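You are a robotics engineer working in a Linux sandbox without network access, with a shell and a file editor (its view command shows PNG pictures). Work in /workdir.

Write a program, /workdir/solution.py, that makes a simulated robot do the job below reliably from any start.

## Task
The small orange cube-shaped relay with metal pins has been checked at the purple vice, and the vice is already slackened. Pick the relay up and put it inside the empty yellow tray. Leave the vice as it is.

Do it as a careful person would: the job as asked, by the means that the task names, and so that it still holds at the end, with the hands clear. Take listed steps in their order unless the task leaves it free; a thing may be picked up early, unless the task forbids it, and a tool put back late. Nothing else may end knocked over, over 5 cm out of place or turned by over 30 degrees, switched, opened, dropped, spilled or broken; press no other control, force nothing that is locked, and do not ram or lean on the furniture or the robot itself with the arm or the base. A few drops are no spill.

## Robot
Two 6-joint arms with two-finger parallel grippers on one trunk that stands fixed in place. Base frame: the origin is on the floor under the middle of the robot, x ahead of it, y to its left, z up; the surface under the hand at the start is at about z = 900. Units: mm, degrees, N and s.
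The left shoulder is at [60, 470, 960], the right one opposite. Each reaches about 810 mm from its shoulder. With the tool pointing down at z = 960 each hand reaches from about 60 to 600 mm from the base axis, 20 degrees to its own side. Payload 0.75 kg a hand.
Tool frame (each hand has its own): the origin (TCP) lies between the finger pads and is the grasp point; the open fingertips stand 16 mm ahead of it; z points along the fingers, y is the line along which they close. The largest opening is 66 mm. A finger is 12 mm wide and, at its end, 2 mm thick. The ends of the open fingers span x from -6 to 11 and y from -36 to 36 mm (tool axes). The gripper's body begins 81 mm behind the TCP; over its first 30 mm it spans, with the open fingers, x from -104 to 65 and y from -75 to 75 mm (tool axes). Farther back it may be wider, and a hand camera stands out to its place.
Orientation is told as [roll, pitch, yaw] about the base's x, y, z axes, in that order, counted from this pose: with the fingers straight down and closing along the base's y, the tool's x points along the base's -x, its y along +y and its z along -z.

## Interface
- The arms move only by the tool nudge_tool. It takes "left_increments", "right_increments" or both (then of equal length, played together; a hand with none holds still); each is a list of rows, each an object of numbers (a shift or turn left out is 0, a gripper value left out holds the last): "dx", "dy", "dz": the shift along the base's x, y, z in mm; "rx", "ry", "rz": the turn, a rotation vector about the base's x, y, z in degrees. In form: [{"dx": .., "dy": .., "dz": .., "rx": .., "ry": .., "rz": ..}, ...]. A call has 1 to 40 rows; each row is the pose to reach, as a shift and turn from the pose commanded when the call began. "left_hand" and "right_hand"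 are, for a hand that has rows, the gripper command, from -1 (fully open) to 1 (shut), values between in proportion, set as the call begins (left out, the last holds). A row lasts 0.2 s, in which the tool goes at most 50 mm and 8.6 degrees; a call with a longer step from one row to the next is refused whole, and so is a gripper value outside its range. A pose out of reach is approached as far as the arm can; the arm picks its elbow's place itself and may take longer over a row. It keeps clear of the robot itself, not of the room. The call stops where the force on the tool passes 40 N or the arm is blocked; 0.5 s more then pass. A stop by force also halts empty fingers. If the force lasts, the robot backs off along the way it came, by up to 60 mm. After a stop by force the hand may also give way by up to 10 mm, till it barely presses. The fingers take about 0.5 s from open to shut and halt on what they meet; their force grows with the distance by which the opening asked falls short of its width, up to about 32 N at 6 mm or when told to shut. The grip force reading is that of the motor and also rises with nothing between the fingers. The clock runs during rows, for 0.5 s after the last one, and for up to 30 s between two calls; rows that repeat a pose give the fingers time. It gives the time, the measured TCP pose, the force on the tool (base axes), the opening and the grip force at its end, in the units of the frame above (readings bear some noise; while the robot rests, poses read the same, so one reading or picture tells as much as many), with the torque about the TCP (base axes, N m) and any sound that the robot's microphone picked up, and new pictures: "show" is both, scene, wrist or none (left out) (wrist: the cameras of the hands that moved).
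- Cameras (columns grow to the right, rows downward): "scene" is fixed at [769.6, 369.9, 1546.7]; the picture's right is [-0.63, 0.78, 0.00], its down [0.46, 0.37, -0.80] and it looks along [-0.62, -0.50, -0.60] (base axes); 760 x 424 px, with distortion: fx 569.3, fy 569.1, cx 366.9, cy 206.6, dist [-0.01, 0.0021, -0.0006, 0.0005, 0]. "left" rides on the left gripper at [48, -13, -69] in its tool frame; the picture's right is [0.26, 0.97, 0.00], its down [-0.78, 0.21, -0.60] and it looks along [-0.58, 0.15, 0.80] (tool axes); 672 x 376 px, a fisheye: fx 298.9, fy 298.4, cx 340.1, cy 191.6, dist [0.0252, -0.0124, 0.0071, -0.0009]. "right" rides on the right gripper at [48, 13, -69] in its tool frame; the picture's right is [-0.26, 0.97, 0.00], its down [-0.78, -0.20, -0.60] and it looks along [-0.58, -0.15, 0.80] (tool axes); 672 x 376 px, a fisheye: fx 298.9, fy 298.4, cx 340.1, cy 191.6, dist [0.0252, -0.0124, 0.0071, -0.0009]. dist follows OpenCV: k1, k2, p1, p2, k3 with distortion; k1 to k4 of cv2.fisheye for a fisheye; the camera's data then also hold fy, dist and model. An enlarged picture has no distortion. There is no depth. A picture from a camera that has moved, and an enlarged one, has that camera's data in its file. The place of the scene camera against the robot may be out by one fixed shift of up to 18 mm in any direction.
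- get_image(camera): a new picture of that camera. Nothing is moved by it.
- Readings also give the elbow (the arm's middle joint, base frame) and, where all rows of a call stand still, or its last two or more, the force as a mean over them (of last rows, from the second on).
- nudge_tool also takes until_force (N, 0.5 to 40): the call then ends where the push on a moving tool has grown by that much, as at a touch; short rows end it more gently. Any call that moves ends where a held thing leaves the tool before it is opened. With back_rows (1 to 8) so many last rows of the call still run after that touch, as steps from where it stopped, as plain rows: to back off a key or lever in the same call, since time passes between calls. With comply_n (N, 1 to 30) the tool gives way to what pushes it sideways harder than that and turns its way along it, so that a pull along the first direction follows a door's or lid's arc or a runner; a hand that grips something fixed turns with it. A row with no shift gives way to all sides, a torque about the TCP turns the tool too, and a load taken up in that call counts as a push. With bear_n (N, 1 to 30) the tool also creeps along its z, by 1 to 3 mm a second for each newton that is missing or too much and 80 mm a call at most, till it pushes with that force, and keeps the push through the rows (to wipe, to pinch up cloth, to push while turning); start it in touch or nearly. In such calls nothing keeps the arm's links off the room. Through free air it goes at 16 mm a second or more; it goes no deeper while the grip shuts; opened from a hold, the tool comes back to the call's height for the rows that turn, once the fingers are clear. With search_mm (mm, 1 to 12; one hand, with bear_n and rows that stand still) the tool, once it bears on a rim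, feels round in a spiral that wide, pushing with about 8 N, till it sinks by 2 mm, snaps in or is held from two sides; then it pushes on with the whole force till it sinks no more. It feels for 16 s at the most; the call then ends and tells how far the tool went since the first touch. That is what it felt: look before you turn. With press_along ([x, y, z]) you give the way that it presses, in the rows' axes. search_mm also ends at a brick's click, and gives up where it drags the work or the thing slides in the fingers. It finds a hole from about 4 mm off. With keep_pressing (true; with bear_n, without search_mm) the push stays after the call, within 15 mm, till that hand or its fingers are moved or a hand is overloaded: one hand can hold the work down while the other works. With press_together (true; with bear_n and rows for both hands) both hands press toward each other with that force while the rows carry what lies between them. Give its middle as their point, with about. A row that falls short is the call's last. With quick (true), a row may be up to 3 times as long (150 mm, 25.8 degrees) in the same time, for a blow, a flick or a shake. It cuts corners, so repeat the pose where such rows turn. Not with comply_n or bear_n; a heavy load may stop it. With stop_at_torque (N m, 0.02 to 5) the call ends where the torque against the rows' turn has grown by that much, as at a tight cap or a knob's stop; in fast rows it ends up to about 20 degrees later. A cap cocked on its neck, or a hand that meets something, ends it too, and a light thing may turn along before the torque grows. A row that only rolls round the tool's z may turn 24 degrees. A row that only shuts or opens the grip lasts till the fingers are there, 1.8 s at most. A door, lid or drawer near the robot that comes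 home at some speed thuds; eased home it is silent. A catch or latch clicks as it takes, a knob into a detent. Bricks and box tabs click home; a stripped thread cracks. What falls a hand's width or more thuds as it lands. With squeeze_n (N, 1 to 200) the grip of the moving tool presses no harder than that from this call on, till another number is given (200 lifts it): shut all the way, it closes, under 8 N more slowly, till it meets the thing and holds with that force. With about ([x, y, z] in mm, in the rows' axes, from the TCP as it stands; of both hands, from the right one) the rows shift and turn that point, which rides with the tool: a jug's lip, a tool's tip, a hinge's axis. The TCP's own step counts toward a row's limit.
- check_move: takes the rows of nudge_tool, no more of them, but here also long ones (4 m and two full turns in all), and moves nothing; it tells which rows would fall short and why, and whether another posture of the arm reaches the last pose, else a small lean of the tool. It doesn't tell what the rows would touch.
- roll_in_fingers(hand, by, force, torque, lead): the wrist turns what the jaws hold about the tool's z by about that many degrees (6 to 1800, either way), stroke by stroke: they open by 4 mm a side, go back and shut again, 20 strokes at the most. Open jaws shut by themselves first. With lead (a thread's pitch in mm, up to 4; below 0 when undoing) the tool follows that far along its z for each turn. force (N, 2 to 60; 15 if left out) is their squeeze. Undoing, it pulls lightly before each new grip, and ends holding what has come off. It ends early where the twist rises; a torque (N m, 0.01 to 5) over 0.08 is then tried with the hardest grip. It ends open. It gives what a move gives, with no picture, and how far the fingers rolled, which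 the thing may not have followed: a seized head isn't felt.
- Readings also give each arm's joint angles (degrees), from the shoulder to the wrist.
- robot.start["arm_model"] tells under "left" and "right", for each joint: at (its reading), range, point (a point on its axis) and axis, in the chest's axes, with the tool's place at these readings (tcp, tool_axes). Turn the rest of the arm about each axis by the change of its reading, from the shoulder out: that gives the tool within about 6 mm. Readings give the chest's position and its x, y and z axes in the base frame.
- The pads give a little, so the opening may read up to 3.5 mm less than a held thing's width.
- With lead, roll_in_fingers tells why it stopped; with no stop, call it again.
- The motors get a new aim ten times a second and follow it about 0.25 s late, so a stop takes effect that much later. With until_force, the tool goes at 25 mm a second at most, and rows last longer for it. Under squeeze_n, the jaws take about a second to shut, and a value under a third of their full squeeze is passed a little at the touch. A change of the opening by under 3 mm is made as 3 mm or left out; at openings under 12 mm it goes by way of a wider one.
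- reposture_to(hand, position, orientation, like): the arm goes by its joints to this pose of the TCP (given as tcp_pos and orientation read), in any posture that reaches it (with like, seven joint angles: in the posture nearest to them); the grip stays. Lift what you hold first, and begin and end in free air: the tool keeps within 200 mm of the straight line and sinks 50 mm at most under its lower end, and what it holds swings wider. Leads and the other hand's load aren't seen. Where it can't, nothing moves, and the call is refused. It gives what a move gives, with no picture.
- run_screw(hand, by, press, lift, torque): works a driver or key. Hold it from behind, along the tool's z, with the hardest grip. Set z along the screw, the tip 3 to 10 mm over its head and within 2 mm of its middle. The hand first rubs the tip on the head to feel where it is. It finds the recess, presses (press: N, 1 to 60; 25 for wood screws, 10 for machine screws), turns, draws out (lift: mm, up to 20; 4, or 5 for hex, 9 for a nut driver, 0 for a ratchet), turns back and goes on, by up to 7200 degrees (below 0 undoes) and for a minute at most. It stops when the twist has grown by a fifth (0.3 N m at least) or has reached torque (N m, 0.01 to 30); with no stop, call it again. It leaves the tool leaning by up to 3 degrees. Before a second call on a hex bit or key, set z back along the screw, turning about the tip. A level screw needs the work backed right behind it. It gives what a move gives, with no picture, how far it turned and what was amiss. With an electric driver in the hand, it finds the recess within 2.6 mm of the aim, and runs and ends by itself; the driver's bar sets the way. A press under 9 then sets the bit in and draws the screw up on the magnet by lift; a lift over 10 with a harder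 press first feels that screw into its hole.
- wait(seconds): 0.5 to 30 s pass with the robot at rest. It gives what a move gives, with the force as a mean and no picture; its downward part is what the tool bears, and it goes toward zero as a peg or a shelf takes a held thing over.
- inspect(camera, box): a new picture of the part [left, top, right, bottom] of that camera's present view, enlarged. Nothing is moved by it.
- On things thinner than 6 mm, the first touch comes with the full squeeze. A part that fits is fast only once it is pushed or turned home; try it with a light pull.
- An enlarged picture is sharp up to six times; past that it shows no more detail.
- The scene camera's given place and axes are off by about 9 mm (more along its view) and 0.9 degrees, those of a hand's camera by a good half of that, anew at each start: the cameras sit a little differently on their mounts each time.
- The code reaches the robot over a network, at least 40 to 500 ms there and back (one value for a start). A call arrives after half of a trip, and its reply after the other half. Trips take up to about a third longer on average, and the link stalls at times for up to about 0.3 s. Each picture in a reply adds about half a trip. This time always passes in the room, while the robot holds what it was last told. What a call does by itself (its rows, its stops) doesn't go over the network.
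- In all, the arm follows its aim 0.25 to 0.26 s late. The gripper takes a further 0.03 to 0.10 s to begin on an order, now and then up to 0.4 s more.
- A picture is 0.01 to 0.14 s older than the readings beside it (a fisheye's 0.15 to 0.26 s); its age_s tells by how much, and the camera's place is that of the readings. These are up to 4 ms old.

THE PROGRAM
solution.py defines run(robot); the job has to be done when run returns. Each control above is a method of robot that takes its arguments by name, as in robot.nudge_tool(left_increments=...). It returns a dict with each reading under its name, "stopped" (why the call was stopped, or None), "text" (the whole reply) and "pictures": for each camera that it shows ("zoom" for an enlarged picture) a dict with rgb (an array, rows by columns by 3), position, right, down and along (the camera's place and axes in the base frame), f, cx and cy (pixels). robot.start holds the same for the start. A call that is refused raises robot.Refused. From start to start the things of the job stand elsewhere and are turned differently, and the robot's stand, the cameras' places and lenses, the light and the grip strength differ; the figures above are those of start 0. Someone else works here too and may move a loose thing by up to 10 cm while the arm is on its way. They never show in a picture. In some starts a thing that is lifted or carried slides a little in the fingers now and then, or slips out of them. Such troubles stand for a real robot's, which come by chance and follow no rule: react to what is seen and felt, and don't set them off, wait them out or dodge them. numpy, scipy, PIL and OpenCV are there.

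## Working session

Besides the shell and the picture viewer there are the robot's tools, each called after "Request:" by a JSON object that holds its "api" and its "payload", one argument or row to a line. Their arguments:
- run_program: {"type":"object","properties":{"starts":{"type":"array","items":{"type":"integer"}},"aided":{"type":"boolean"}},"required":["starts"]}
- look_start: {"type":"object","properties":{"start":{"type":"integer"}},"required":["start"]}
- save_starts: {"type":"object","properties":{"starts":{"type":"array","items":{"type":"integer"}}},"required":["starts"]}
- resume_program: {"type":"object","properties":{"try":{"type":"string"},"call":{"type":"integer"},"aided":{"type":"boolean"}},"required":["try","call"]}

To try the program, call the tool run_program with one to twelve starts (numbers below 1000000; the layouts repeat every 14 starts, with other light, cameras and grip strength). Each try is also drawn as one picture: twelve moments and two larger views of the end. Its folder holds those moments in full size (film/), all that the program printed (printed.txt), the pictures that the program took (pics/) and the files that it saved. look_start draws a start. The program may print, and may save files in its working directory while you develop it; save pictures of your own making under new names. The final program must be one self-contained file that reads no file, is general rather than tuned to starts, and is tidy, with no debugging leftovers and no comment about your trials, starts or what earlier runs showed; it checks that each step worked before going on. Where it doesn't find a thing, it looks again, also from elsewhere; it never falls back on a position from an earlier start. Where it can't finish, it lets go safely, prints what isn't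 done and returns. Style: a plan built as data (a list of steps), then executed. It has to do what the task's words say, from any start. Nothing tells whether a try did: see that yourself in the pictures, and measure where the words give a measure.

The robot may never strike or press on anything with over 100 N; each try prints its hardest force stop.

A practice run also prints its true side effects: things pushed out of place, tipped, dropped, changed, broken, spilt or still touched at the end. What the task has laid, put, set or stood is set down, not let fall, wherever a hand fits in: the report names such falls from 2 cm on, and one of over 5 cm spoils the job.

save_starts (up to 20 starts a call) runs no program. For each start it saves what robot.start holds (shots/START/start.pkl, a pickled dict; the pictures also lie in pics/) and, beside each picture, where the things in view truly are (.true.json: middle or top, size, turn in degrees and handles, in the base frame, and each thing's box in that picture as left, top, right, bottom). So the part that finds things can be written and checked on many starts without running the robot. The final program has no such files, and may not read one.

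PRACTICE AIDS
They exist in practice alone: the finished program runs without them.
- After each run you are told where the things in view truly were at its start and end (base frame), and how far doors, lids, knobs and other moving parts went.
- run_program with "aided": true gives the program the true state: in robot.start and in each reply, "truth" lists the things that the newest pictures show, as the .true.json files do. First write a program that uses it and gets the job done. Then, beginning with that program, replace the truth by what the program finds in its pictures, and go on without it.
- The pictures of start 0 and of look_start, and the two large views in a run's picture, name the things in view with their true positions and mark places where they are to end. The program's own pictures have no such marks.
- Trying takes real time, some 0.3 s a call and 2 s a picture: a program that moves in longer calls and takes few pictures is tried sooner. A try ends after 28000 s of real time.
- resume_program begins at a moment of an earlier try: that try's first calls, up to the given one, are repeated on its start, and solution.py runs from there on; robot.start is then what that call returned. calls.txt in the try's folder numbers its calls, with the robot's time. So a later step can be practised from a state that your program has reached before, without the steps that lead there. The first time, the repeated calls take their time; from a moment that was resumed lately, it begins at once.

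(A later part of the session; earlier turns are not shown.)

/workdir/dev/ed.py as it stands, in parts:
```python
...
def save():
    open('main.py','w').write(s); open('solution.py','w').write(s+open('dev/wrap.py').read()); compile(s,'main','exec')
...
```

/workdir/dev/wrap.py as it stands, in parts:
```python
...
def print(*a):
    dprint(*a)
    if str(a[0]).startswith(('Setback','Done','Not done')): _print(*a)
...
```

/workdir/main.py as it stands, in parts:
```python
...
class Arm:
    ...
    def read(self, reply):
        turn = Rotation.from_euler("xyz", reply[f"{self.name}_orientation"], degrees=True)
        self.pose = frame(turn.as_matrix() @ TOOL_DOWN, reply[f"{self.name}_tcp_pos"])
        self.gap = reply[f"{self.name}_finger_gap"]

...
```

```bash
cd /workdir && sed -n 790,1148p main.py
```

```text
        box = np.clip([(low + high) / 2 - half, (low + high) / 2 + half], 0, size)
        reply = self.robot.inspect(camera=camera, box=[int(edge) for edge in box.ravel()])
        return self.view_of(camera, reply["pictures"]["zoom"])

    def sight_relay(self, camera, view, expected=None):
        """The relay's pose as this camera sees it, and the enlarged picture; else (None, None).

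        With an expected pose, only a relay near it and turned alike is accepted.
        """
        def plausible(point, doubt):
            if expected is not None:
                return norm(point - expected[:3, 3]) < 80 + doubt
            near = self.room.vice is None or norm(point - self.room.vice[:3, 3]) < 800 + doubt
            return near and -40 - doubt < point[2] - BENCH_Z < VICE_TOP + 70 + doubt

        found = [(rough_place(view, outline), outline) for outline in patches(orange(view.rgb), 2, 7)]
        found = [(place, outline) for place, outline in found if plausible(place, 0.4 * norm(place - view.eye))]
        if "relay" in self.last_places:
            found.sort(key=lambda pair: norm(pair[0] - self.last_places["relay"]))
        for _, outline in found[:4]:
            zoom = self.enlarged(camera, view, outline)
            relay = fit_relay(zoom, expected)
            if relay is not None and plausible(relay[:3, 3], 0):
                self.last_places["relay"] = relay[:3, 3]
                return relay, zoom
        return None, None

    def discover_relay(self, camera, view):
        relay, zoom = self.sight_relay(camera, view)
        if relay is None:
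            self.relay = None
            return False
        self.relay, self.pins = settled(relay, zoom.eye), pin_face(zoom, relay)
        return True

    def discover_tray(self, _, view):
        self.room.tray = fit_tray(view, self.room.tray)
        if self.room.tray is None:
            return False
        self.last_places["tray"] = self.room.tray[:3, 3]
        return True

    def look_over(self, arm, spot):
        """Bring the hand to where its camera sees the spot, if there is such a place."""
        pose = lookout(self.room, arm, np.append(spot[:2], BENCH_Z + TRAY_HALF[2]))
        if pose is not None:
            self.park(self.other(arm))
            self.travel(arm, pose)
        return pose is not None

    def search(self, discover, last_place):
        """Look with the scene camera, then again with the arms aside, then with the hands' cameras."""
        if discover("scene", self.picture("scene")):
            return True
        for arm in self.arms:
            if arm is not self.holder:
                self.park(arm)
        if discover("scene", self.picture("scene")):
            return True
        spots = [np.array([x, y]) for y in range(-600, 751, 150) for x in (330, 520)]
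        if last_place is not None:
            spots = sorted([last_place[:2]] + spots, key=lambda spot: norm(spot - last_place[:2]))
        for spot in spots:
            arm = min(self.arms, key=lambda arm: norm(spot - arm.shoulder[:2]))
            if self.look_over(arm, spot) and discover(arm.name, self.picture(arm.name)):
                return True
        return False

    def survey(self):
        """Make sure that the places of the relay, the vice and the tray are known."""
        lost = self.relay is None
        if lost and not self.search(self.discover_relay, self.last_places.get("relay")):
            raise Impasse("the relay is nowhere to be seen")
        if self.room.vice is None:
            self.room.vice = vice_under(self.relay)
        if (lost or self.room.tray is None) and not self.search(
                self.discover_tray, self.last_places.get("tray", self.relay[:3, 3])):
            raise Impasse("the tray is nowhere to be seen")

    def follow_relay(self, arm):
        """Renew the relay's pose from this hand's camera, and that of whatever lies close to it."""
        view = self.picture(arm.name)
        relay, zoom = self.sight_relay(arm.name, view, self.relay)
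        if relay is None and self.holder:
            raise Setback(f"the {arm.name} camera cannot make out the relay")
        if relay is None:
            self.discover_relay(arm.name, view)
            raise Setback("the relay is not where it was")
        self.relay = relay
        if self.holder:
            self.holder.skew = self.grip @ inv(self.holder.pose) @ relay
            return
        if self.pins is None:
            self.pins = pin_face(zoom, relay)
        if not self.seen_close and distance(relay, self.room.vice) < 75:
            self.room.vice = vice_under(relay)
        self.seen_close = True
        tray = fit_tray(view, self.room.tray) if distance(relay, self.room.tray) < 170 else None
        if tray is not None:
            self.room.tray = shift((relay - settled(relay, view.eye))[:3, 3] * (1, 1, 0)) @ tray

    def check_hold(self):
        """Renew how the relay sits in the fingers; gives the picture."""
        view = self.picture(self.holder.name)
        relay, _ = self.sight_relay(self.holder.name, view, self.holder.pose @ inv(self.grip))
        if relay is not None and abs(placed(inv(self.holder.pose), relay[:3, 3])[1]) < 5:
            self.relay, self.grip = relay, inv(relay) @ self.holder.pose
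        return view

    def best_landing(self, arm, spots):
        poses = (landing(self.room, arm, self.grip, self.pins, spots, care) for care in CARE_LEVELS)
        return next((pose for pose in poses if pose is not None), None)

    def tray_landing(self, arm):
        pose = self.best_landing(arm, tray_spots(self.room.tray))
        if pose is None:
            raise Setback(f"the tray is out of the {arm.name} arm's reach")
        return pose

    # Steps.

    def park(self, arm):
        if distance(arm.pose, arm.rest) > 80:
            self.travel(arm, arm.rest)

    def close_in(self, arm, grip):
        """Bring the open fingers round the relay, correcting by sight at each stop."""
        if arm.gap < OPEN_GAP - 1:
            self.set_gap(arm, OPEN_GAP)
        self.travel(arm, approach(self.relay @ grip)[0])
        self.follow_relay(arm)
        if not can_pick(self.room, arm, self.relay, grip, care=0.2):
            raise Setback("there is no room for this grip")
        wide, narrow = (pick_room(self.room, arm, self.relay, grip, gap, 1) for gap in (OPEN_GAP, NARROW_GAP))
        if wide < min(narrow - 0.5, 5):
            self.set_gap(arm, NARROW_GAP)
        arm.engaged = True
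        self.tries += 1
        self.stroke(arm, grip, 1, (6, 6, 12))
        self.stroke(arm, grip, 2, (3, 3, 3))

    def stroke(self, arm, grip, stop, allowed):
        """Go on to this stop of the approach, to within `allowed` along the tool's axes.

        The joints' friction swallows small steps, so a miss is made good by backing
        up to the stop before and making the same stroke again.
        """
        for attempt in range(5):
            if self.pins is not None and abs(self.pins @ grip[:3, 1]) > 0.5:
                raise Setback("the pins are in the fingers' way")
            before = self.relay
            self.move(arm, *approach(before @ grip)[stop - (attempt > 0):stop + 1], pace=12)
            self.follow_relay(arm)
            if distance(before, self.relay) > 15:
                raise Setback("the relay has moved")
            error = inv(approach(self.relay @ grip)[stop]) @ arm.pose
            if ((abs(placed(error, PAD) - PAD) < np.add(allowed, 0.7 * attempt)).all()
                    and norm(rotation_vector(error[:3, :3])) < 5 + attempt):
                return
        raise Setback("the hand did not settle at the relay")

    def take_hold(self, arm):
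        grip = inv(self.relay) @ arm.pose
        self.laid_down = False
        self.set_gap(arm, 0)
        if not BODY_GAP[0] < arm.gap < BODY_GAP[1]:
            if arm.gap > BODY_GAP[1] + 2 and self.pins is None:
                self.pins = FACES[np.argmax(FACES @ grip[:3, 1])]
            raise Setback(f"the fingers shut to {arm.gap:.0f} mm, which is no grip on the relay's body")
        self.holder, self.grip, self.tries = arm, grip, 0

    def lift(self, arm):
        """Raise the relay a little; if it slides down in the fingers, put it back for a new grip."""
        seat, grip = self.relay[:3, 3], self.grip
        self.move(arm, arm.drawn_in(shift(UP * (LIFT + 15)) @ arm.pose, care=0), pace=8)
        self.check_hold()
        if (arm.pose @ inv(grip) - self.relay)[2, 3] > MAX_SLIDE:
            self.lower(arm, shift(seat - self.relay[:3, 3]) @ arm.pose)
            self.release(arm)
            raise Setback("the relay slid in the fingers and was put back")
        arm.engaged = False

    def present(self, arm, pose):
        arm.meetings.append(pose)
        self.travel(arm, pose)
        self.check_hold()

    def give_way(self, arm):
        """Open the fingers and draw them back along their own line."""
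        self.set_gap(arm, OPEN_GAP)
        self.move(arm, arm.drawn_in(arm.pose @ shift((0, 0, -80))), pace=15)
        arm.engaged = False

    def look_at_tray(self, arm):
        if self.look_over(arm, self.room.tray[:3, 3]) and not self.discover_tray(arm.name, self.check_hold()):
            raise Setback("the tray is not where it was")

    def hover(self, arm):
        """Bring the relay over the tray, following the tray if it is seen elsewhere."""
        for _ in range(4):
            tray = self.room.tray
            self.travel(arm, shift(UP * HOVER) @ self.tray_landing(arm))
            if not self.discover_tray(arm.name, self.check_hold()):
                raise Setback("the tray is not under the hand")
            if distance(tray, self.room.tray) < 20:
                return
        raise Setback("the tray does not keep its place")

    def lower(self, arm, pose):
        """Go down to about this pose, till the relay bears lightly on what is under it."""
        if norm((arm.pose - pose)[:2, 3]) > 12:
            self.move(arm, shift(UP * HOVER) @ pose, pace=12)
        self.move(arm, shift(UP * 20) @ pose, pace=10)
        for _ in range(8):
            before = arm.pose
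            self.play(arm, [arm.pose] * 11, bear_n=3, press_along=[0, 0, -1])
            if distance(before, arm.pose) < 2:
                return
            if arm.pose[2, 3] < pose[2, 3] - 25:
                break
        raise Setback("the relay found nothing to rest on")

    def set_down(self, arm):
        pose = self.tray_landing(arm)
        self.lower(arm, pose)
        if abs(arm.pose[2, 3] - pose[2, 3]) > 16 or not self.room.in_tray(self.relay[:3, 3]):
            raise Setback("the relay has not come down on the tray's floor")

    def release(self, arm):
        self.holder = self.relay = None
        self.laid_down = arm.engaged = True
        self.set_gap(arm, NARROW_GAP)
        if arm.gap < BODY_GAP[1] + 5:
            raise Setback("the fingers did not open")
        self.move(arm, arm.drawn_in(shift(UP * (HOVER + 40)) @ arm.pose, care=0), pace=10)
        arm.engaged = False

    def confirm(self):
        self.survey()
        if not self.room.in_tray(self.relay[:3, 3]):
            raise Setback("the relay is not in the tray")

    def disengage(self):
        """Take empty fingers away from whatever they may be round."""
        for arm in self.arms:
            if arm.engaged and arm is not self.holder:
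                self.give_way(arm)

    def put_aside(self):
        """Set a held relay down on the bench, near where the tray was."""
        if not self.holder:
            return
        arm, near = self.holder, self.last_places["tray"]
        spots = sorted((near + (x, y, -TRAY_HALF[2]) for x in range(-90, 91, 45) for y in range(-360, 361, 45)),
                       key=lambda spot: norm(spot - near))
        spots = np.array([spot for spot in spots if spot[0] > self.room.vice[0, 3] + 40])
        pose = self.best_landing(arm, spots)
        if pose is None:
            raise Setback("there is no place to set the relay down")
        self.travel(arm, shift(UP * HOVER) @ pose)
        self.lower(arm, pose)
        self.release(arm)


# ---------------------------------------------------------------- the plan

Step = namedtuple("Step", "title action arguments")


def delivery(job, arm, grip, care, pass_on):
    """Steps that bring the relay, held by `grip`, into the tray; None if there are none."""
    room, spots = job.room, tray_spots(job.room.tray)

    def placing(arm):
        return [Step("look at the tray", job.look_at_tray, (arm,)),
                Step("bring the relay over the tray", job.hover, (arm,)),
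                Step("set the relay down", job.set_down, (arm,)),
                Step("let go", job.release, (arm,))]

    if not pass_on:
        return None if landing(room, arm, grip, job.pins, spots, care) is None else placing(arm)
    taker = job.other(arm)
    for taken in grips_from_other_hand(grip, job.pins):
        if landing(room, taker, taken, job.pins, spots, care) is None:
            continue
        pose = meeting(room, arm, taker, grip, taken, care)
        if pose is not None:
            return [Step("hold the relay out to the other hand", job.present, (arm, pose)),
                    Step("close in with the other hand", job.close_in, (taker, taken)),
                    Step("take the relay over", job.take_hold, (taker,)),
                    Step("let go with the first hand", job.give_way, (arm,)),
                    Step("clear the first hand away", job.park, (arm,))] + placing(taker)
    return None


def clearing(job):
    return [Step(f"clear the {arm.name} hand away", job.park, (arm,)) for arm in job.arms]


def make_plan(job):
    """The steps from the present state to the end: with one hand if it can do it all, else with two."""
    in_tray = not job.holder and job.room.in_tray(job.relay[:3, 3])
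    if in_tray and (job.laid_down or job.tries >= 2):
        return clearing(job)
    for care, pass_on in itertools.product(CARE_LEVELS, (False, True)):
        if job.holder:
            starts = [(job.holder, job.grip)]
        else:
            leans = (35, 40, 45, 50, 55, 60, 30, 70) if pass_on else (30, 35, 20, 10, 0, 40, 50, 60)
            arms = sorted(job.arms, key=lambda arm: norm(job.relay[:3, 3] - arm.shoulder))
            starts = ((arm, grip) for arm in arms
                      for grip in grips_from_above(job.room, arm, job.relay, job.pins, leans, care))
        for arm, grip in starts:
            rest = delivery(job, arm, grip, care, pass_on)
            if rest is None:
                continue
            picking = [Step("close in on the relay", job.close_in, (arm, grip)),
                       Step("grip the relay", job.take_hold, (arm,)),
                       Step("lift the relay", job.lift, (arm,))]
            aside = [Step("move the free hand aside", job.park, (job.other(arm),))]
            checking = [Step("see that the relay lies in the tray", job.confirm, ())]
            return aside + ([] if job.holder else picking) + rest + clearing(job) + checking
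    if in_tray:
        return clearing(job)
    raise Impasse("the arms cannot reach both the relay and the tray")


def retreat_plan(job):
    return [Step("take the empty fingers away", job.disengage, ()),
            Step("set the relay down safely", job.put_aside, ())] + clearing(job)


def execute(plan):
    for step in plan:
        print(step.title)
        step.action(*step.arguments)


def run(robot):
    job = Job(robot)
    reason = "there were too many setbacks"
    for _ in range(MAX_PLANS):
        try:
            job.disengage()
            job.survey()
            execute(make_plan(job))
            print("Done: the relay lies in the yellow tray.")
            return
        except (Setback, robot.Refused) as setback:
            print(f"Setback: {setback}")
        except Impasse as impasse:
            reason = impasse
            break
    for step in retreat_plan(job):
        try:
            execute([step])
        except (Setback, robot.Refused) as setback:
            print(f"Setback: {setback}")
    print(f"Not done: the relay has not been seen safely in the yellow tray, since {reason}.")
```

```bash
cd /workdir && awk '{ if (length($0)>112) print FILENAME": "FNR": "length($0) }' main.py; python3 -m pyflakes main.py 2>&1 | head; python3 - <<'E'
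import ast,re
src=open('main.py').read()
t=ast.parse(src)
names=set()
for n in ast.walk(t):
    if isinstance(n,(ast.FunctionDef,ast.ClassDef)): names.add(n.name)
    if isinstance(n,ast.Assign):
        for tg in n.targets:
            for x in ast.walk(tg):
                if isinstance(x,ast.Name): names.add(x.id)
                if isinstance(x,ast.Attribute): names.add(x.attr)
    if isinstance(n,ast.alias): names.add(n.asname or n.name)
for n in sorted(names):
    if len(re.findall(r'\b'+re.escape(n)+r'\b',src))<2: print('once',n)
E
cat dev/ed.py; cat dev/wrap.py; ls runs | tail -30
```

```text
python3.13: No module named pyflakes
once run
s=open('main.py').read()
def cut(a,b,new):
    global s
    i=s.index(a); j=s.index(b,i) if b else len(s)
    s=s[:i]+new+s[j:]
def rep(a,b):
    global s
    assert s.count(a)==1,(a,s.count(a))
    s=s.replace(a,b)
def save():
    open('main.py','w').write(s); open('solution.py','w').write(s+open('dev/wrap.py').read()); compile(s,'main','exec')
def trouble(kinds,drops=(1,2,3),seed=0):
    save(); open('solution.py','a').write(f"\n_KINDS={kinds!r}; _DROPS={drops!r}; _SEED={seed}\n"+open('dev/trouble.py').read())


# ---- development wrapper
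import pickle as _pk, time as _tm
_run = run
_F = open('dev.txt','w')
_print = print
def dprint(*a): _print(*a, file=_F, flush=True)
def print(*a):
    dprint(*a)
    if str(a[0]).startswith(('Setback','Done','Not done')): _print(*a)
_LOG = []
class _Spy:
    def __init__(self, robot): self._r = robot; self.start = robot.start; self.Refused = robot.Refused
    def __getattr__(self, name):
        fn = getattr(self._r, name)
        def call(**kw):
            r = fn(**kw)
            _LOG.append((name, kw, r))
            if name == 'nudge_tool':
                h = 'left' if 'left_increments' in kw else 'right'
                ex = {k: v for k, v in kw.items() if 'incr' not in k}
                dprint(f"    t={r['time']} {h[0]} n={len(kw[h+'_increments'])} {r[h+'_tcp_pos']} {r[h+'_orientation']} F={np.round(r[h+'_force']).astype(int).tolist()} gap={r['left_finger_gap']},{r['right_finger_gap']} {ex or ''} {r['stopped'] or ''} {[ (k,v) for k,v in r.items() if 'sound' in k or 'hear' in k] or ''}")
            return r
        return call
_fits = []
_fb = fit_box
def fit_box(*a):
    f = _fb(*a); _fits.append(f); return f
def _desc(T):
    if T is None: return None
    return f"{T[:3,3].round(1).tolist()} rot {rotation_vector(T[:3,:3]).round(1).tolist()}"
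def _wrapfit(fn, label):
    def g(view, *a, **k):
        _fits.clear(); T = fn(view, *a, **k)
        b = max(_fits, key=lambda f: f[0]) if _fits else None
        dprint(f"      {label}[{len(_LOG)}]", _desc(T), b and f"score {b[0]:.2f}")
        _LOG.append((label, (a, k, dict(view.__dict__, rgb=None), b), T))
        return T
    return g
fit_relay = _wrapfit(fit_relay, 'relay'); fit_tray = _wrapfit(fit_tray, 'tray')
_co = camera_offset
def camera_offset(*a):
    o = _co(*a); dprint('      offset', o); return o
_th = Job.take_hold
def _take_hold(self, arm, *a):
    _th(self, arm, *a); dprint('      pad in relay', placed(self.grip, PAD).round(1), 'pins', self.pins)
Job.take_hold = _take_hold
_ch = Job.check_hold
def _check_hold(self, *a):
    v = _ch(self, *a); dprint('      pad in relay', placed(self.grip, PAD).round(1), 'z', self.grip[:3,2].round(2)); return v
Job.check_hold = _check_hold
_ci = Job.close_in; _G=[None]
def _close_in(self, arm, grip):
    _G[0]=grip; _ci(self, arm, grip)
Job.close_in=_close_in
_fr = Job.follow_relay
def _follow(self, arm):
    _fr(self, arm); e=inv(self.relay @ _G[0]) @ arm.pose
    dprint('      miss', (placed(e, PAD)-PAD).round(1), rotation_vector(e[:3,:3]).round(1))
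Job.follow_relay=_follow
def run(robot):
    try: _run(_Spy(robot))
    finally: _pk.dump(_LOG, open('log.pkl', 'wb'))
012_start4
012_start5
012_start7
012_start8
013_start100
013_start101
013_start102
013_start103
013_start104
013_start105
013_start106
013_start107
013_start108
013_start109
013_start110
013_start111
014_start0
014_start10
014_start104
014_start12
014_start3
014_start4
014_start5
014_start7
015_start11
015_start13
015_start2
015_start3
015_start8
015_start9
```

```bash
cd /workdir && python3 - <<'E'
exec(open('dev/ed.py').read())
save()
E
tail -3 solution.py; grep -c _KINDS solution.py
```

```text
def run(robot):
    try: _run(_Spy(robot))
    finally: _pk.dump(_LOG, open('log.pkl', 'wb'))
0
```

Request:
{"api": "run_program", "payload": {
  "starts": [200,201,202,203,204,205,206,207,208,209,210,211]
}}

```text
start 200: the program ran to its end; ended at 465 s after 236 calls; force stops 0; side effects: none; picture: runs/016_start200/film.png
truly, at the start (base frame, mm): relay middle [482.0, 30.0, 1064.0], turned -90.0 degrees; yellow parts tray middle [595.0, -257.0, 918.0], turned -65.0 degrees; vice screw bar middle [400.0, 25.0, 952.0], turned to 720.0 degrees (shut 0.0, open 200.0); thread die middle [544.0, 515.0, 904.0], turned -90.0 degrees; drill bit middle [506.0, 630.0, 902.0], turned 6.0 degrees; vice jaw middle [511.0, 25.0, 977.0], slid to 12.0 (shut 0.0, open 80.0); drill bit middle [505.0, 636.0, 902.0], turned 6.0 degrees; drill bit middle [503.0, 643.0, 902.0], turned 6.0 degrees; drill bit middle [502.0, 650.0, 902.0], turned 6.0 degrees; tap wrench middle [587.0, 512.0, 919.0], turned -60.0 degrees; drill bit middle [501.0, 656.0, 902.0], turned 6.0 degrees; drill bit middle [500.0, 663.0, 902.0], turned 6.0 degrees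; drill bit middle [499.0, 669.0, 902.0], turned 6.0 degrees; plastic offcut middle [560.0, 631.0, 902.0], turned -122.0 degrees; wide tape roll middle [601.0, 293.0, 946.0], turned -90.0 degrees; bent steel pipe middle [545.0, 199.0, 909.0], turned -90.0 degrees
truly, at the end (base frame, mm): relay middle [616.0, 124.0, 916.0], turned -172.0 degrees; yellow parts tray middle [595.0, -257.0, 918.0], turned -65.0 degrees; thread die middle [544.0, 515.0, 904.0], turned -90.0 degrees; drill bit middle [506.0, 630.0, 902.0], turned 6.0 degrees; drill bit middle [505.0, 636.0, 902.0], turned 6.0 degrees; drill bit middle [503.0, 643.0, 902.0], turned 6.0 degrees; drill bit middle [502.0, 650.0, 902.0], turned 6.0 degrees; tap wrench middle [587.0, 512.0, 919.0], turned -60.0 degrees; drill bit middle [501.0, 656.0, 902.0], turned 6.0 degrees; drill bit middle [500.0, 663.0, 902.0], turned 6.0 degrees
truly, parts that move: vice screw bar turns from 0 (shut) to 200 (open) degrees: 720 at the start, 720 to 720 on the way, 720 at the end; vice jaw slides from 0 (shut) to 80 (open) mm: 12 at the start, 12 to 12 on the way, 12 at the end
Setback: the right camera cannot make out the relay
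Setback: there is no room for this grip
Setback: the hand did not settle at the relay
Setback: the hand did not settle at the relay
Setback: the hand did not settle at the relay
Setback: the hand did not settle at the relay
Setback: the right camera cannot make out the relay
Setback: the hand did not settle at the relay
Setback: the hand did not settle at the relay
Setback: there is no room for this grip
Setback: the hand did not settle at the relay
Setback: the right camera cannot make out the relay
Not done: the relay has not been seen safely in the yellow tray, since there were too many setbacks.

start 201: the program ran to its end; ended at 64 s after 38 calls; force stops 0; side effects: none; picture: runs/016_start201/film.png
truly, at the start (base frame, mm): relay middle [382.0, 630.0, 1064.0], turned -90.0 degrees; yellow parts tray middle [477.0, 342.0, 918.0], turned -82.0 degrees; vice screw bar middle [300.0, 625.0, 952.0], turned to 720.0 degrees (shut 0.0, open 200.0); vice jaw middle [411.0, 625.0, 977.0], slid to 12.0 (shut 0.0, open 80.0)
truly, at the end (base frame, mm): relay middle [465.0, 314.0, 917.0], turned -114.0 degrees; yellow parts tray middle [475.0, 343.0, 918.0], turned -82.0 degrees; vice screw bar middle [300.0, 625.0, 952.0], turned to 720.0 degrees (shut 0.0, open 200.0); vice jaw middle [411.0, 625.0, 977.0], slid to 12.0 (shut 0.0, open 80.0)
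truly, parts that move: vice screw bar turns from 0 (shut) to 200 (open) degrees: 720 at the start, 720 to 720 on the way, 720 at the end; vice jaw slides from 0 (shut) to 80 (open) mm: 12 at the start, 12 to 12 on the way, 12 at the end
Done: the relay lies in the yellow tray.

start 202: the program ran to its end; ended at 107 s after 61 calls; force stops 0; side effects: none; picture: runs/016_start202/film.png
truly, at the start (base frame, mm): relay middle [232.0, 80.0, 1064.0], turned -90.0 degrees; yellow parts tray middle [352.0, -130.0, 918.0], turned -172.0 degrees; vice jaw middle [261.0, 75.0, 977.0], slid to 12.0 (shut 0.0, open 80.0); vice screw bar middle [150.0, 75.0, 952.0], turned to 720.0 degrees (shut 0.0, open 200.0); long screw middle [295.0, 207.0, 903.0], turned -32.0 degrees; bent steel pipe middle [295.0, 249.0, 909.0], turned -90.0 degrees; plastic plug middle [378.0, 199.0, 903.0], turned -90.0 degrees; steel pin middle [379.0, 233.0, 905.0], turned 7.0 degrees; wide tape roll middle [351.0, 343.0, 946.0], turned -90.0 degrees; rubber pad middle [474.0, 276.0, 908.0], turned -72.0 degrees; small pulley middle [545.0, 140.0, 910.0], turned -90.0 degrees; nail middle [541.0, 187.0, 902.0], turned 74.0 degrees; centre punch middle [548.0, -200.0, 906.0], turned -10.0 degrees; plastic pipe stub middle [576.0, 228.0, 910.0], turned -106.0 degrees; burred long bolt middle [580.0, -260.0, 906.0], turned 5.0 degrees; ball bearing middle [610.0, 128.0, 906.0], turned -90.0 degrees
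truly, at the end (base frame, mm): relay middle [348.0, -125.0, 922.0], turned -128.0 degrees; yellow parts tray middle [352.0, -130.0, 918.0], turned -172.0 degrees; wide tape roll middle [351.0, 343.0, 946.0], turned -90.0 degrees; bent steel pipe middle [295.0, 249.0, 909.0], turned -90.0 degrees; long screw middle [295.0, 207.0, 903.0], turned -32.0 degrees; steel pin middle [379.0, 233.0, 905.0], turned 7.0 degrees; rubber pad middle [474.0, 276.0, 908.0], turned -72.0 degrees; plastic plug middle [378.0, 199.0, 903.0], turned -90.0 degrees; cracked cart bracket middle [580.0, -449.0, 919.0], turned -82.0 degrees; wood offcut middle [566.0, 418.0, 914.0], turned 48.0 degrees; vice jaw middle [261.0, 75.0, 977.0], slid to 12.0 (shut 0.0, open 80.0); pump oil can middle [633.0, 374.0, 954.0], turned 48.0 degrees
truly, parts that move: vice jaw slides from 0 (shut) to 80 (open) mm: 12 at the start, 12 to 12 on the way, 12 at the end; vice screw bar turns from 0 (shut) to 200 (open) degrees: 720 at the start, 720 to 720 on the way, 720 at the end
Done: the relay lies in the yellow tray.

start 203: the program ran to its end; ended at 97 s after 50 calls; force stops 0; side effects: none; picture: runs/016_start203/film.png
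truly, at the start (base frame, mm): relay middle [482.0, 130.0, 1064.0], turned -90.0 degrees; yellow parts tray middle [556.0, -90.0, 918.0], turned 20.0 degrees; vice screw bar middle [400.0, 125.0, 952.0], turned to 720.0 degrees (shut 0.0, open 200.0); drill bit middle [506.0, 730.0, 902.0], turned 6.0 degrees; drill bit middle [505.0, 736.0, 902.0], turned 6.0 degrees; drill bit middle [503.0, 743.0, 902.0], turned 6.0 degrees; drill bit middle [502.0, 750.0, 902.0], turned 6.0 degrees; drill bit middle [501.0, 756.0, 902.0], turned 6.0 degrees; drill bit middle [500.0, 763.0, 902.0], turned 6.0 degrees; drill bit middle [499.0, 769.0, 902.0], turned 6.0 degrees; vice jaw middle [511.0, 125.0, 977.0], slid to 12.0 (shut 0.0, open 80.0); thread die middle [544.0, 615.0, 904.0], turned -90.0 degrees; plastic offcut middle [560.0, 731.0, 902.0], turned -122.0 degrees; tap wrench middle [587.0, 612.0, 919.0], turned -60.0 degrees; hex nut middle [611.0, 748.0, 909.0], turned 17.0 degrees
truly, at the end (base frame, mm): relay middle [550.0, -117.0, 922.0], turned -145.0 degrees; yellow parts tray middle [556.0, -90.0, 918.0], turned 20.0 degrees; vice screw bar middle [400.0, 125.0, 952.0], turned to 720.0 degrees (shut 0.0, open 200.0); wide tape roll middle [601.0, 393.0, 946.0], turned -90.0 degrees; bent steel pipe middle [545.0, 299.0, 909.0], turned -90.0 degrees
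truly, parts that move: vice screw bar turns from 0 (shut) to 200 (open) degrees: 720 at the start, 720 to 720 on the way, 720 at the end; vice jaw slides from 0 (shut) to 80 (open) mm: 12 at the start, 12 to 12 on the way, 12 at the end
Done: the relay lies in the yellow tray.

start 204: the program ran to its end; ended at 133 s after 58 calls; force stops 0; side effects: none; picture: runs/016_start204/film.png
truly, at the start (base frame, mm): relay middle [382.0, 130.0, 1064.0], turned -90.0 degrees; yellow parts tray middle [444.0, -93.0, 918.0], turned 91.0 degrees; vice screw bar middle [300.0, 125.0, 952.0], turned to 720.0 degrees (shut 0.0, open 200.0); vice jaw middle [411.0, 125.0, 977.0], slid to 12.0 (shut 0.0, open 80.0); long screw middle [445.0, 257.0, 903.0], turned -32.0 degrees; bent steel pipe middle [445.0, 299.0, 909.0], turned -90.0 degrees; plastic plug middle [528.0, 249.0, 903.0], turned -90.0 degrees; steel pin middle [529.0, 283.0, 905.0], turned 7.0 degrees; wide tape roll middle [501.0, 393.0, 946.0], turned -90.0 degrees
truly, at the end (base frame, mm): relay middle [441.0, -92.0, 922.0], turned -140.0 degrees; yellow parts tray middle [444.0, -93.0, 918.0], turned 91.0 degrees; wide tape roll middle [501.0, 393.0, 946.0], turned -90.0 degrees; bent steel pipe middle [445.0, 299.0, 909.0], turned -90.0 degrees; thread die middle [444.0, 615.0, 904.0], turned -90.0 degrees; tap wrench middle [487.0, 612.0, 919.0], turned -60.0 degrees; long screw middle [445.0, 257.0, 903.0], turned -32.0 degrees; vice screw bar middle [300.0, 125.0, 952.0], turned to 720.0 degrees (shut 0.0, open 200.0); vice jaw middle [411.0, 125.0, 977.0], slid to 12.0 (shut 0.0, open 80.0); tin can middle [599.0, 526.0, 967.0], turned -90.0 degrees; drill bit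 middle [406.0, 730.0, 902.0], turned 6.0 degrees; steel pin middle [529.0, 283.0, 905.0], turned 7.0 degrees; drill bit middle [404.0, 736.0, 902.0], turned 6.0 degrees; drill bit middle [403.0, 743.0, 902.0], turned 6.0 degrees; drill bit middle [402.0, 750.0, 902.0], turned 6.0 degrees
truly, parts that move: vice screw bar turns from 0 (shut) to 200 (open) degrees: 720 at the start, 720 to 720 on the way, 720 at the end; vice jaw slides from 0 (shut) to 80 (open) mm: 12 at the start, 12 to 12 on the way, 12 at the end
Done: the relay lies in the yellow tray.

start 205: the program ran to its end; ended at 79 s after 37 calls; force stops 0; side effects: none; picture: runs/016_start205/film.png
truly, at the start (base frame, mm): relay middle [432.0, 580.0, 1064.0], turned -90.0 degrees; yellow parts tray middle [514.0, 390.0, 918.0], turned 19.0 degrees; vice screw bar middle [350.0, 575.0, 952.0], turned to 720.0 degrees (shut 0.0, open 200.0); vice jaw middle [461.0, 575.0, 977.0], slid to 12.0 (shut 0.0, open 80.0); bent steel pipe middle [495.0, 749.0, 909.0], turned -90.0 degrees; long screw middle [495.0, 707.0, 903.0], turned -32.0 degrees
truly, at the end (base frame, mm): relay middle [506.0, 388.0, 917.0], turned -78.0 degrees; yellow parts tray middle [514.0, 390.0, 918.0], turned 19.0 degrees; vice screw bar middle [350.0, 575.0, 952.0], turned to 720.0 degrees (shut 0.0, open 200.0); vice jaw middle [461.0, 575.0, 977.0], slid to 12.0 (shut 0.0, open 80.0)
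truly, parts that move: vice screw bar turns from 0 (shut) to 200 (open) degrees: 720 at the start, 720 to 720 on the way, 720 at the end; vice jaw slides from 0 (shut) to 80 (open) mm: 12 at the start, 12 to 12 on the way, 12 at the end
Done: the relay lies in the yellow tray.

start 206: the program ran to its end; ended at 111 s after 51 calls; force stops 0; side effects: none; picture: runs/016_start206/film.png
truly, at the start (base frame, mm): relay middle [332.0, 180.0, 1064.0], turned -90.0 degrees; yellow parts tray middle [427.0, -122.0, 918.0], turned 55.0 degrees; vice screw bar middle [250.0, 175.0, 952.0], turned to 720.0 degrees (shut 0.0, open 200.0); vice jaw middle [361.0, 175.0, 977.0], slid to 12.0 (shut 0.0, open 80.0); long screw middle [395.0, 307.0, 903.0], turned -32.0 degrees; bent steel pipe middle [395.0, 349.0, 909.0], turned -90.0 degrees; plastic plug middle [478.0, 299.0, 903.0], turned -90.0 degrees; steel pin middle [479.0, 333.0, 905.0], turned 7.0 degrees; wide tape roll middle [451.0, 443.0, 946.0], turned -90.0 degrees
truly, at the end (base frame, mm): relay middle [430.0, -126.0, 922.0], turned -137.0 degrees; yellow parts tray middle [427.0, -122.0, 918.0], turned 55.0 degrees; wide tape roll middle [451.0, 443.0, 946.0], turned -90.0 degrees; bent steel pipe middle [395.0, 349.0, 909.0], turned -90.0 degrees; long screw middle [395.0, 307.0, 903.0], turned -32.0 degrees; vice screw bar middle [250.0, 175.0, 952.0], turned to 720.0 degrees (shut 0.0, open 200.0); vice jaw middle [361.0, 175.0, 977.0], slid to 12.0 (shut 0.0, open 80.0); steel pin middle [479.0, 333.0, 905.0], turned 7.0 degrees; plastic plug middle [478.0, 299.0, 903.0], turned -90.0 degrees; rubber pad middle [574.0, 376.0, 908.0], turned -72.0 degrees
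truly, parts that move: vice screw bar turns from 0 (shut) to 200 (open) degrees: 720 at the start, 720 to 720 on the way, 720 at the end; vice jaw slides from 0 (shut) to 80 (open) mm: 12 at the start, 12 to 12 on the way, 12 at the end
Done: the relay lies in the yellow tray.

start 207: the program ran to its end; ended at 112 s after 58 calls; force stops 0; side effects: none; picture: runs/016_start207/film.png
truly, at the start (base frame, mm): relay middle [332.0, 180.0, 1064.0], turned -90.0 degrees; yellow parts tray middle [452.0, -132.0, 918.0], turned -45.0 degrees; vice jaw middle [361.0, 175.0, 977.0], slid to 12.0 (shut 0.0, open 80.0); vice screw bar middle [250.0, 175.0, 952.0], turned to 720.0 degrees (shut 0.0, open 200.0); long screw middle [396.0, 307.0, 903.0], turned -32.0 degrees; bent steel pipe middle [395.0, 349.0, 909.0], turned -90.0 degrees; plastic plug middle [478.0, 299.0, 903.0], turned -90.0 degrees; steel pin middle [479.0, 333.0, 905.0], turned 7.0 degrees; wide tape roll middle [451.0, 443.0, 946.0], turned -90.0 degrees
truly, at the end (base frame, mm): relay middle [457.0, -128.0, 922.0], turned -141.0 degrees; yellow parts tray middle [452.0, -132.0, 918.0], turned -45.0 degrees; wide tape roll middle [451.0, 443.0, 946.0], turned -90.0 degrees; bent steel pipe middle [395.0, 349.0, 909.0], turned -90.0 degrees; long screw middle [396.0, 307.0, 903.0], turned -32.0 degrees; vice screw bar middle [250.0, 175.0, 952.0], turned to 720.0 degrees (shut 0.0, open 200.0); vice jaw middle [361.0, 175.0, 977.0], slid to 12.0 (shut 0.0, open 80.0); steel pin middle [479.0, 333.0, 905.0], turned 7.0 degrees; thread die middle [394.0, 665.0, 904.0], turned -90.0 degrees; tap wrench middle [437.0, 662.0, 919.0], turned -60.0 degrees; plastic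 plug middle [478.0, 299.0, 903.0], turned -90.0 degrees; tin can middle [549.0, 576.0, 967.0], turned -90.0 degrees; rubber pad middle [574.0, 376.0, 908.0], turned -72.0 degrees
truly, parts that move: vice jaw slides from 0 (shut) to 80 (open) mm: 12 at the start, 12 to 12 on the way, 12 at the end; vice screw bar turns from 0 (shut) to 200 (open) degrees: 720 at the start, 720 to 720 on the way, 720 at the end
Done: the relay lies in the yellow tray.

start 208: the program ran to its end; ended at 122 s after 52 calls; force stops 0; side effects: none; picture: runs/016_start208/film.png
truly, at the start (base frame, mm): relay middle [482.0, 130.0, 1064.0], turned -90.0 degrees; yellow parts tray middle [592.0, -157.0, 918.0], turned 130.0 degrees; vice screw bar middle [400.0, 125.0, 952.0], turned to 720.0 degrees (shut 0.0, open 200.0); drill bit middle [506.0, 730.0, 902.0], turned 6.0 degrees; drill bit middle [505.0, 736.0, 902.0], turned 6.0 degrees; drill bit middle [503.0, 743.0, 902.0], turned 6.0 degrees; drill bit middle [502.0, 750.0, 902.0], turned 6.0 degrees; drill bit middle [501.0, 756.0, 902.0], turned 6.0 degrees; drill bit middle [500.0, 763.0, 902.0], turned 6.0 degrees; drill bit middle [499.0, 769.0, 902.0], turned 6.0 degrees; thread die middle [544.0, 615.0, 904.0], turned -90.0 degrees; plastic offcut middle [560.0, 731.0, 902.0], turned -122.0 degrees; vice jaw middle [511.0, 125.0, 977.0], slid to 12.0 (shut 0.0, open 80.0); tap wrench middle [587.0, 612.0, 919.0], turned -60.0 degrees; hex nut middle [611.0, 748.0, 909.0], turned 17.0 degrees; shallow tin middle [620.0, 756.0, 915.0], turned -90.0 degrees
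truly, at the end (base frame, mm): relay middle [579.0, -165.0, 922.0], turned -149.0 degrees; yellow parts tray middle [592.0, -157.0, 918.0], turned 130.0 degrees; vice screw bar middle [400.0, 125.0, 952.0], turned to 720.0 degrees (shut 0.0, open 200.0); wide tape roll middle [601.0, 393.0, 946.0], turned -90.0 degrees; bent steel pipe middle [545.0, 299.0, 909.0], turned -90.0 degrees
truly, parts that move: vice screw bar turns from 0 (shut) to 200 (open) degrees: 720 at the start, 720 to 720 on the way, 720 at the end; vice jaw slides from 0 (shut) to 80 (open) mm: 12 at the start, 12 to 12 on the way, 12 at the end
Done: the relay lies in the yellow tray.

start 209: the program ran to its end; ended at 117 s after 56 calls; force stops 0; side effects: none; picture: runs/016_start209/film.png
truly, at the start (base frame, mm): relay middle [332.0, 80.0, 1064.0], turned -90.0 degrees; yellow parts tray middle [415.0, -231.0, 918.0], turned -174.0 degrees; wide tape roll middle [451.0, 343.0, 946.0], turned -90.0 degrees; thread die middle [394.0, 565.0, 904.0], turned -90.0 degrees; tap wrench middle [437.0, 562.0, 919.0], turned -60.0 degrees; vice jaw middle [361.0, 75.0, 977.0], slid to 12.0 (shut 0.0, open 80.0); tin can middle [549.0, 476.0, 967.0], turned -90.0 degrees; vice screw bar middle [250.0, 75.0, 952.0], turned to 720.0 degrees (shut 0.0, open 200.0); drill bit middle [356.0, 680.0, 902.0], turned 6.0 degrees; drill bit middle [355.0, 686.0, 902.0], turned 6.0 degrees; bent steel pipe middle [395.0, 249.0, 909.0], turned -90.0 degrees; drill bit middle [353.0, 693.0, 902.0], turned 6.0 degrees; drill bit middle [352.0, 700.0, 902.0], turned 6.0 degrees; plastic offcut middle [410.0, 681.0, 902.0], turned -122.0 degrees; drill bit middle [351.0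, 706.0, 902.0], turned 6.0 degrees; drill bit middle [350.0, 713.0, 902.0], turned 6.0 degrees
truly, at the end (base frame, mm): relay middle [403.0, -227.0, 922.0], turned -143.0 degrees; yellow parts tray middle [415.0, -231.0, 918.0], turned -174.0 degrees; wide tape roll middle [451.0, 343.0, 946.0], turned -90.0 degrees; bent steel pipe middle [395.0, 249.0, 909.0], turned -90.0 degrees; long screw middle [395.0, 207.0, 903.0], turned -32.0 degrees; vice screw bar middle [250.0, 75.0, 952.0], turned to 720.0 degrees (shut 0.0, open 200.0); vice jaw middle [361.0, 75.0, 977.0], slid to 12.0 (shut 0.0, open 80.0); plastic plug middle [478.0, 199.0, 903.0], turned -90.0 degrees
truly, parts that move: vice jaw slides from 0 (shut) to 80 (open) mm: 12 at the start, 12 to 12 on the way, 12 at the end; vice screw bar turns from 0 (shut) to 200 (open) degrees: 720 at the start, 720 to 720 on the way, 720 at the end
Done: the relay lies in the yellow tray.

start 210: the program ran to its end; ended at 56 s after 35 calls; force stops 0; side effects: none; picture: runs/016_start210/film.png
truly, at the start (base frame, mm): relay middle [282.0, 230.0, 1064.0], turned -90.0 degrees; yellow parts tray middle [402.0, -33.0, 918.0], turned -85.0 degrees; vice jaw middle [311.0, 225.0, 977.0], slid to 12.0 (shut 0.0, open 80.0); vice screw bar middle [200.0, 225.0, 952.0], turned to 720.0 degrees (shut 0.0, open 200.0); long screw middle [345.0, 357.0, 903.0], turned -32.0 degrees; bent steel pipe middle [345.0, 399.0, 909.0], turned -90.0 degrees; plastic plug middle [428.0, 349.0, 903.0], turned -90.0 degrees; steel pin middle [429.0, 383.0, 905.0], turned 7.0 degrees; wide tape roll middle [401.0, 493.0, 946.0], turned -90.0 degrees; small pulley middle [595.0, 290.0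, 910.0], turned -90.0 degrees; rubber pad middle [524.0, 426.0, 908.0], turned -72.0 degrees; nail middle [591.0, 337.0, 902.0], turned 74.0 degrees; cracked cart bracket middle [630.0, -299.0, 919.0], turned -82.0 degrees
truly, at the end (base frame, mm): relay middle [405.0, -33.0, 917.0], turned -165.0 degrees; yellow parts tray middle [402.0, -33.0, 918.0], turned -85.0 degrees; wide tape roll middle [401.0, 493.0, 946.0], turned -90.0 degrees; bent steel pipe middle [345.0, 399.0, 909.0], turned -90.0 degrees; vice jaw middle [311.0, 225.0, 977.0], slid to 12.0 (shut 0.0, open 80.0); long screw middle [345.0, 357.0, 903.0], turned -32.0 degrees; vice screw bar middle [200.0, 225.0, 952.0], turned to 720.0 degrees (shut 0.0, open 200.0); steel pin middle [429.0, 383.0, 905.0], turned 7.0 degrees; plastic plug middle [428.0, 349.0, 903.0], turned -90.0 degrees; rubber pad middle [524.0, 426.0, 908.0], turned -72.0 degrees; cracked cart bracket middle [630.0, -299.0, 919.0], turned -82.0 degrees
truly, parts that move: vice jaw slides from 0 (shut) to 80 (open) mm: 12 at the start, 12 to 12 on the way, 12 at the end; vice screw bar turns from 0 (shut) to 200 (open) degrees: 720 at the start, 720 to 720 on the way, 720 at the end
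Done: the relay lies in the yellow tray.

start 211: the program ran to its end; ended at 76 s after 37 calls; force stops 0; side effects: none; picture: runs/016_start211/film.png
truly, at the start (base frame, mm): relay middle [232.0, 180.0, 1064.0], turned -90.0 degrees; yellow parts tray middle [360.0, -34.0, 918.0], turned 11.0 degrees; vice jaw middle [261.0, 175.0, 977.0], slid to 12.0 (shut 0.0, open 80.0); vice screw bar middle [150.0, 175.0, 952.0], turned to 720.0 degrees (shut 0.0, open 200.0); long screw middle [295.0, 307.0, 903.0], turned -32.0 degrees; plastic plug middle [378.0, 299.0, 903.0], turned -90.0 degrees; bent steel pipe middle [295.0, 349.0, 909.0], turned -90.0 degrees; steel pin middle [379.0, 333.0, 905.0], turned 7.0 degrees; wide tape roll middle [351.0, 443.0, 946.0], turned -90.0 degrees; rubber pad middle [474.0, 376.0, 908.0], turned -72.0 degrees; small pulley middle [545.0, 240.0, 910.0], turned -90.0 degrees; nail middle [541.0, 287.0, 902.0], turned 74.0 degrees; cracked cart bracket middle [580.0, -349.0, 919.0], turned -82.0 degrees; plastic pipe stub middle [576.0, 328.0, 910.0], turned -106.0 degrees; ball bearing middle [610.0, 228.0, 906.0], turned -90.0 degrees
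truly, at the end (base frame, mm): relay middle [363.0, -52.0, 917.0], turned -166.0 degrees; yellow parts tray middle [359.0, -33.0, 918.0], turned 11.0 degrees; wide tape roll middle [351.0, 443.0, 946.0], turned -90.0 degrees; bent steel pipe middle [295.0, 349.0, 909.0], turned -90.0 degrees; steel pin middle [379.0, 333.0, 905.0], turned 7.0 degrees; tin can middle [449.0, 576.0, 967.0], turned -90.0 degrees; plastic plug middle [378.0, 299.0, 903.0], turned -90.0 degrees; vice jaw middle [261.0, 175.0, 977.0], slid to 12.0 (shut 0.0, open 80.0); tap wrench middle [337.0, 662.0, 919.0], turned -60.0 degrees; rubber pad middle [474.0, 376.0, 908.0], turned -72.0 degrees; thread die middle [294.0, 665.0, 904.0], turned -90.0 degrees; vice screw bar middle [150.0, 175.0, 952.0], turned to 720.0 degrees (shut 0.0, open 200.0); cracked cart bracket middle [580.0, -349.0, 919.0], turned -82.0 degrees; white filler rod middle [480.0, 650.0, 904.0], turned 13.0 degrees; pump oil can middle [633.0, 474.0, 954.0], turned 48.0 degrees; wood offcut middle [566.0, 518.0, 914.0], turned 48.0 degrees
truly, parts that move: vice jaw slides from 0 (shut) to 80 (open) mm: 12 at the start, 12 to 12 on the way, 12 at the end; vice screw bar turns from 0 (shut) to 200 (open) degrees: 720 at the start, 720 to 720 on the way, 720 at the end
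Done: the relay lies in the yellow tray.
```

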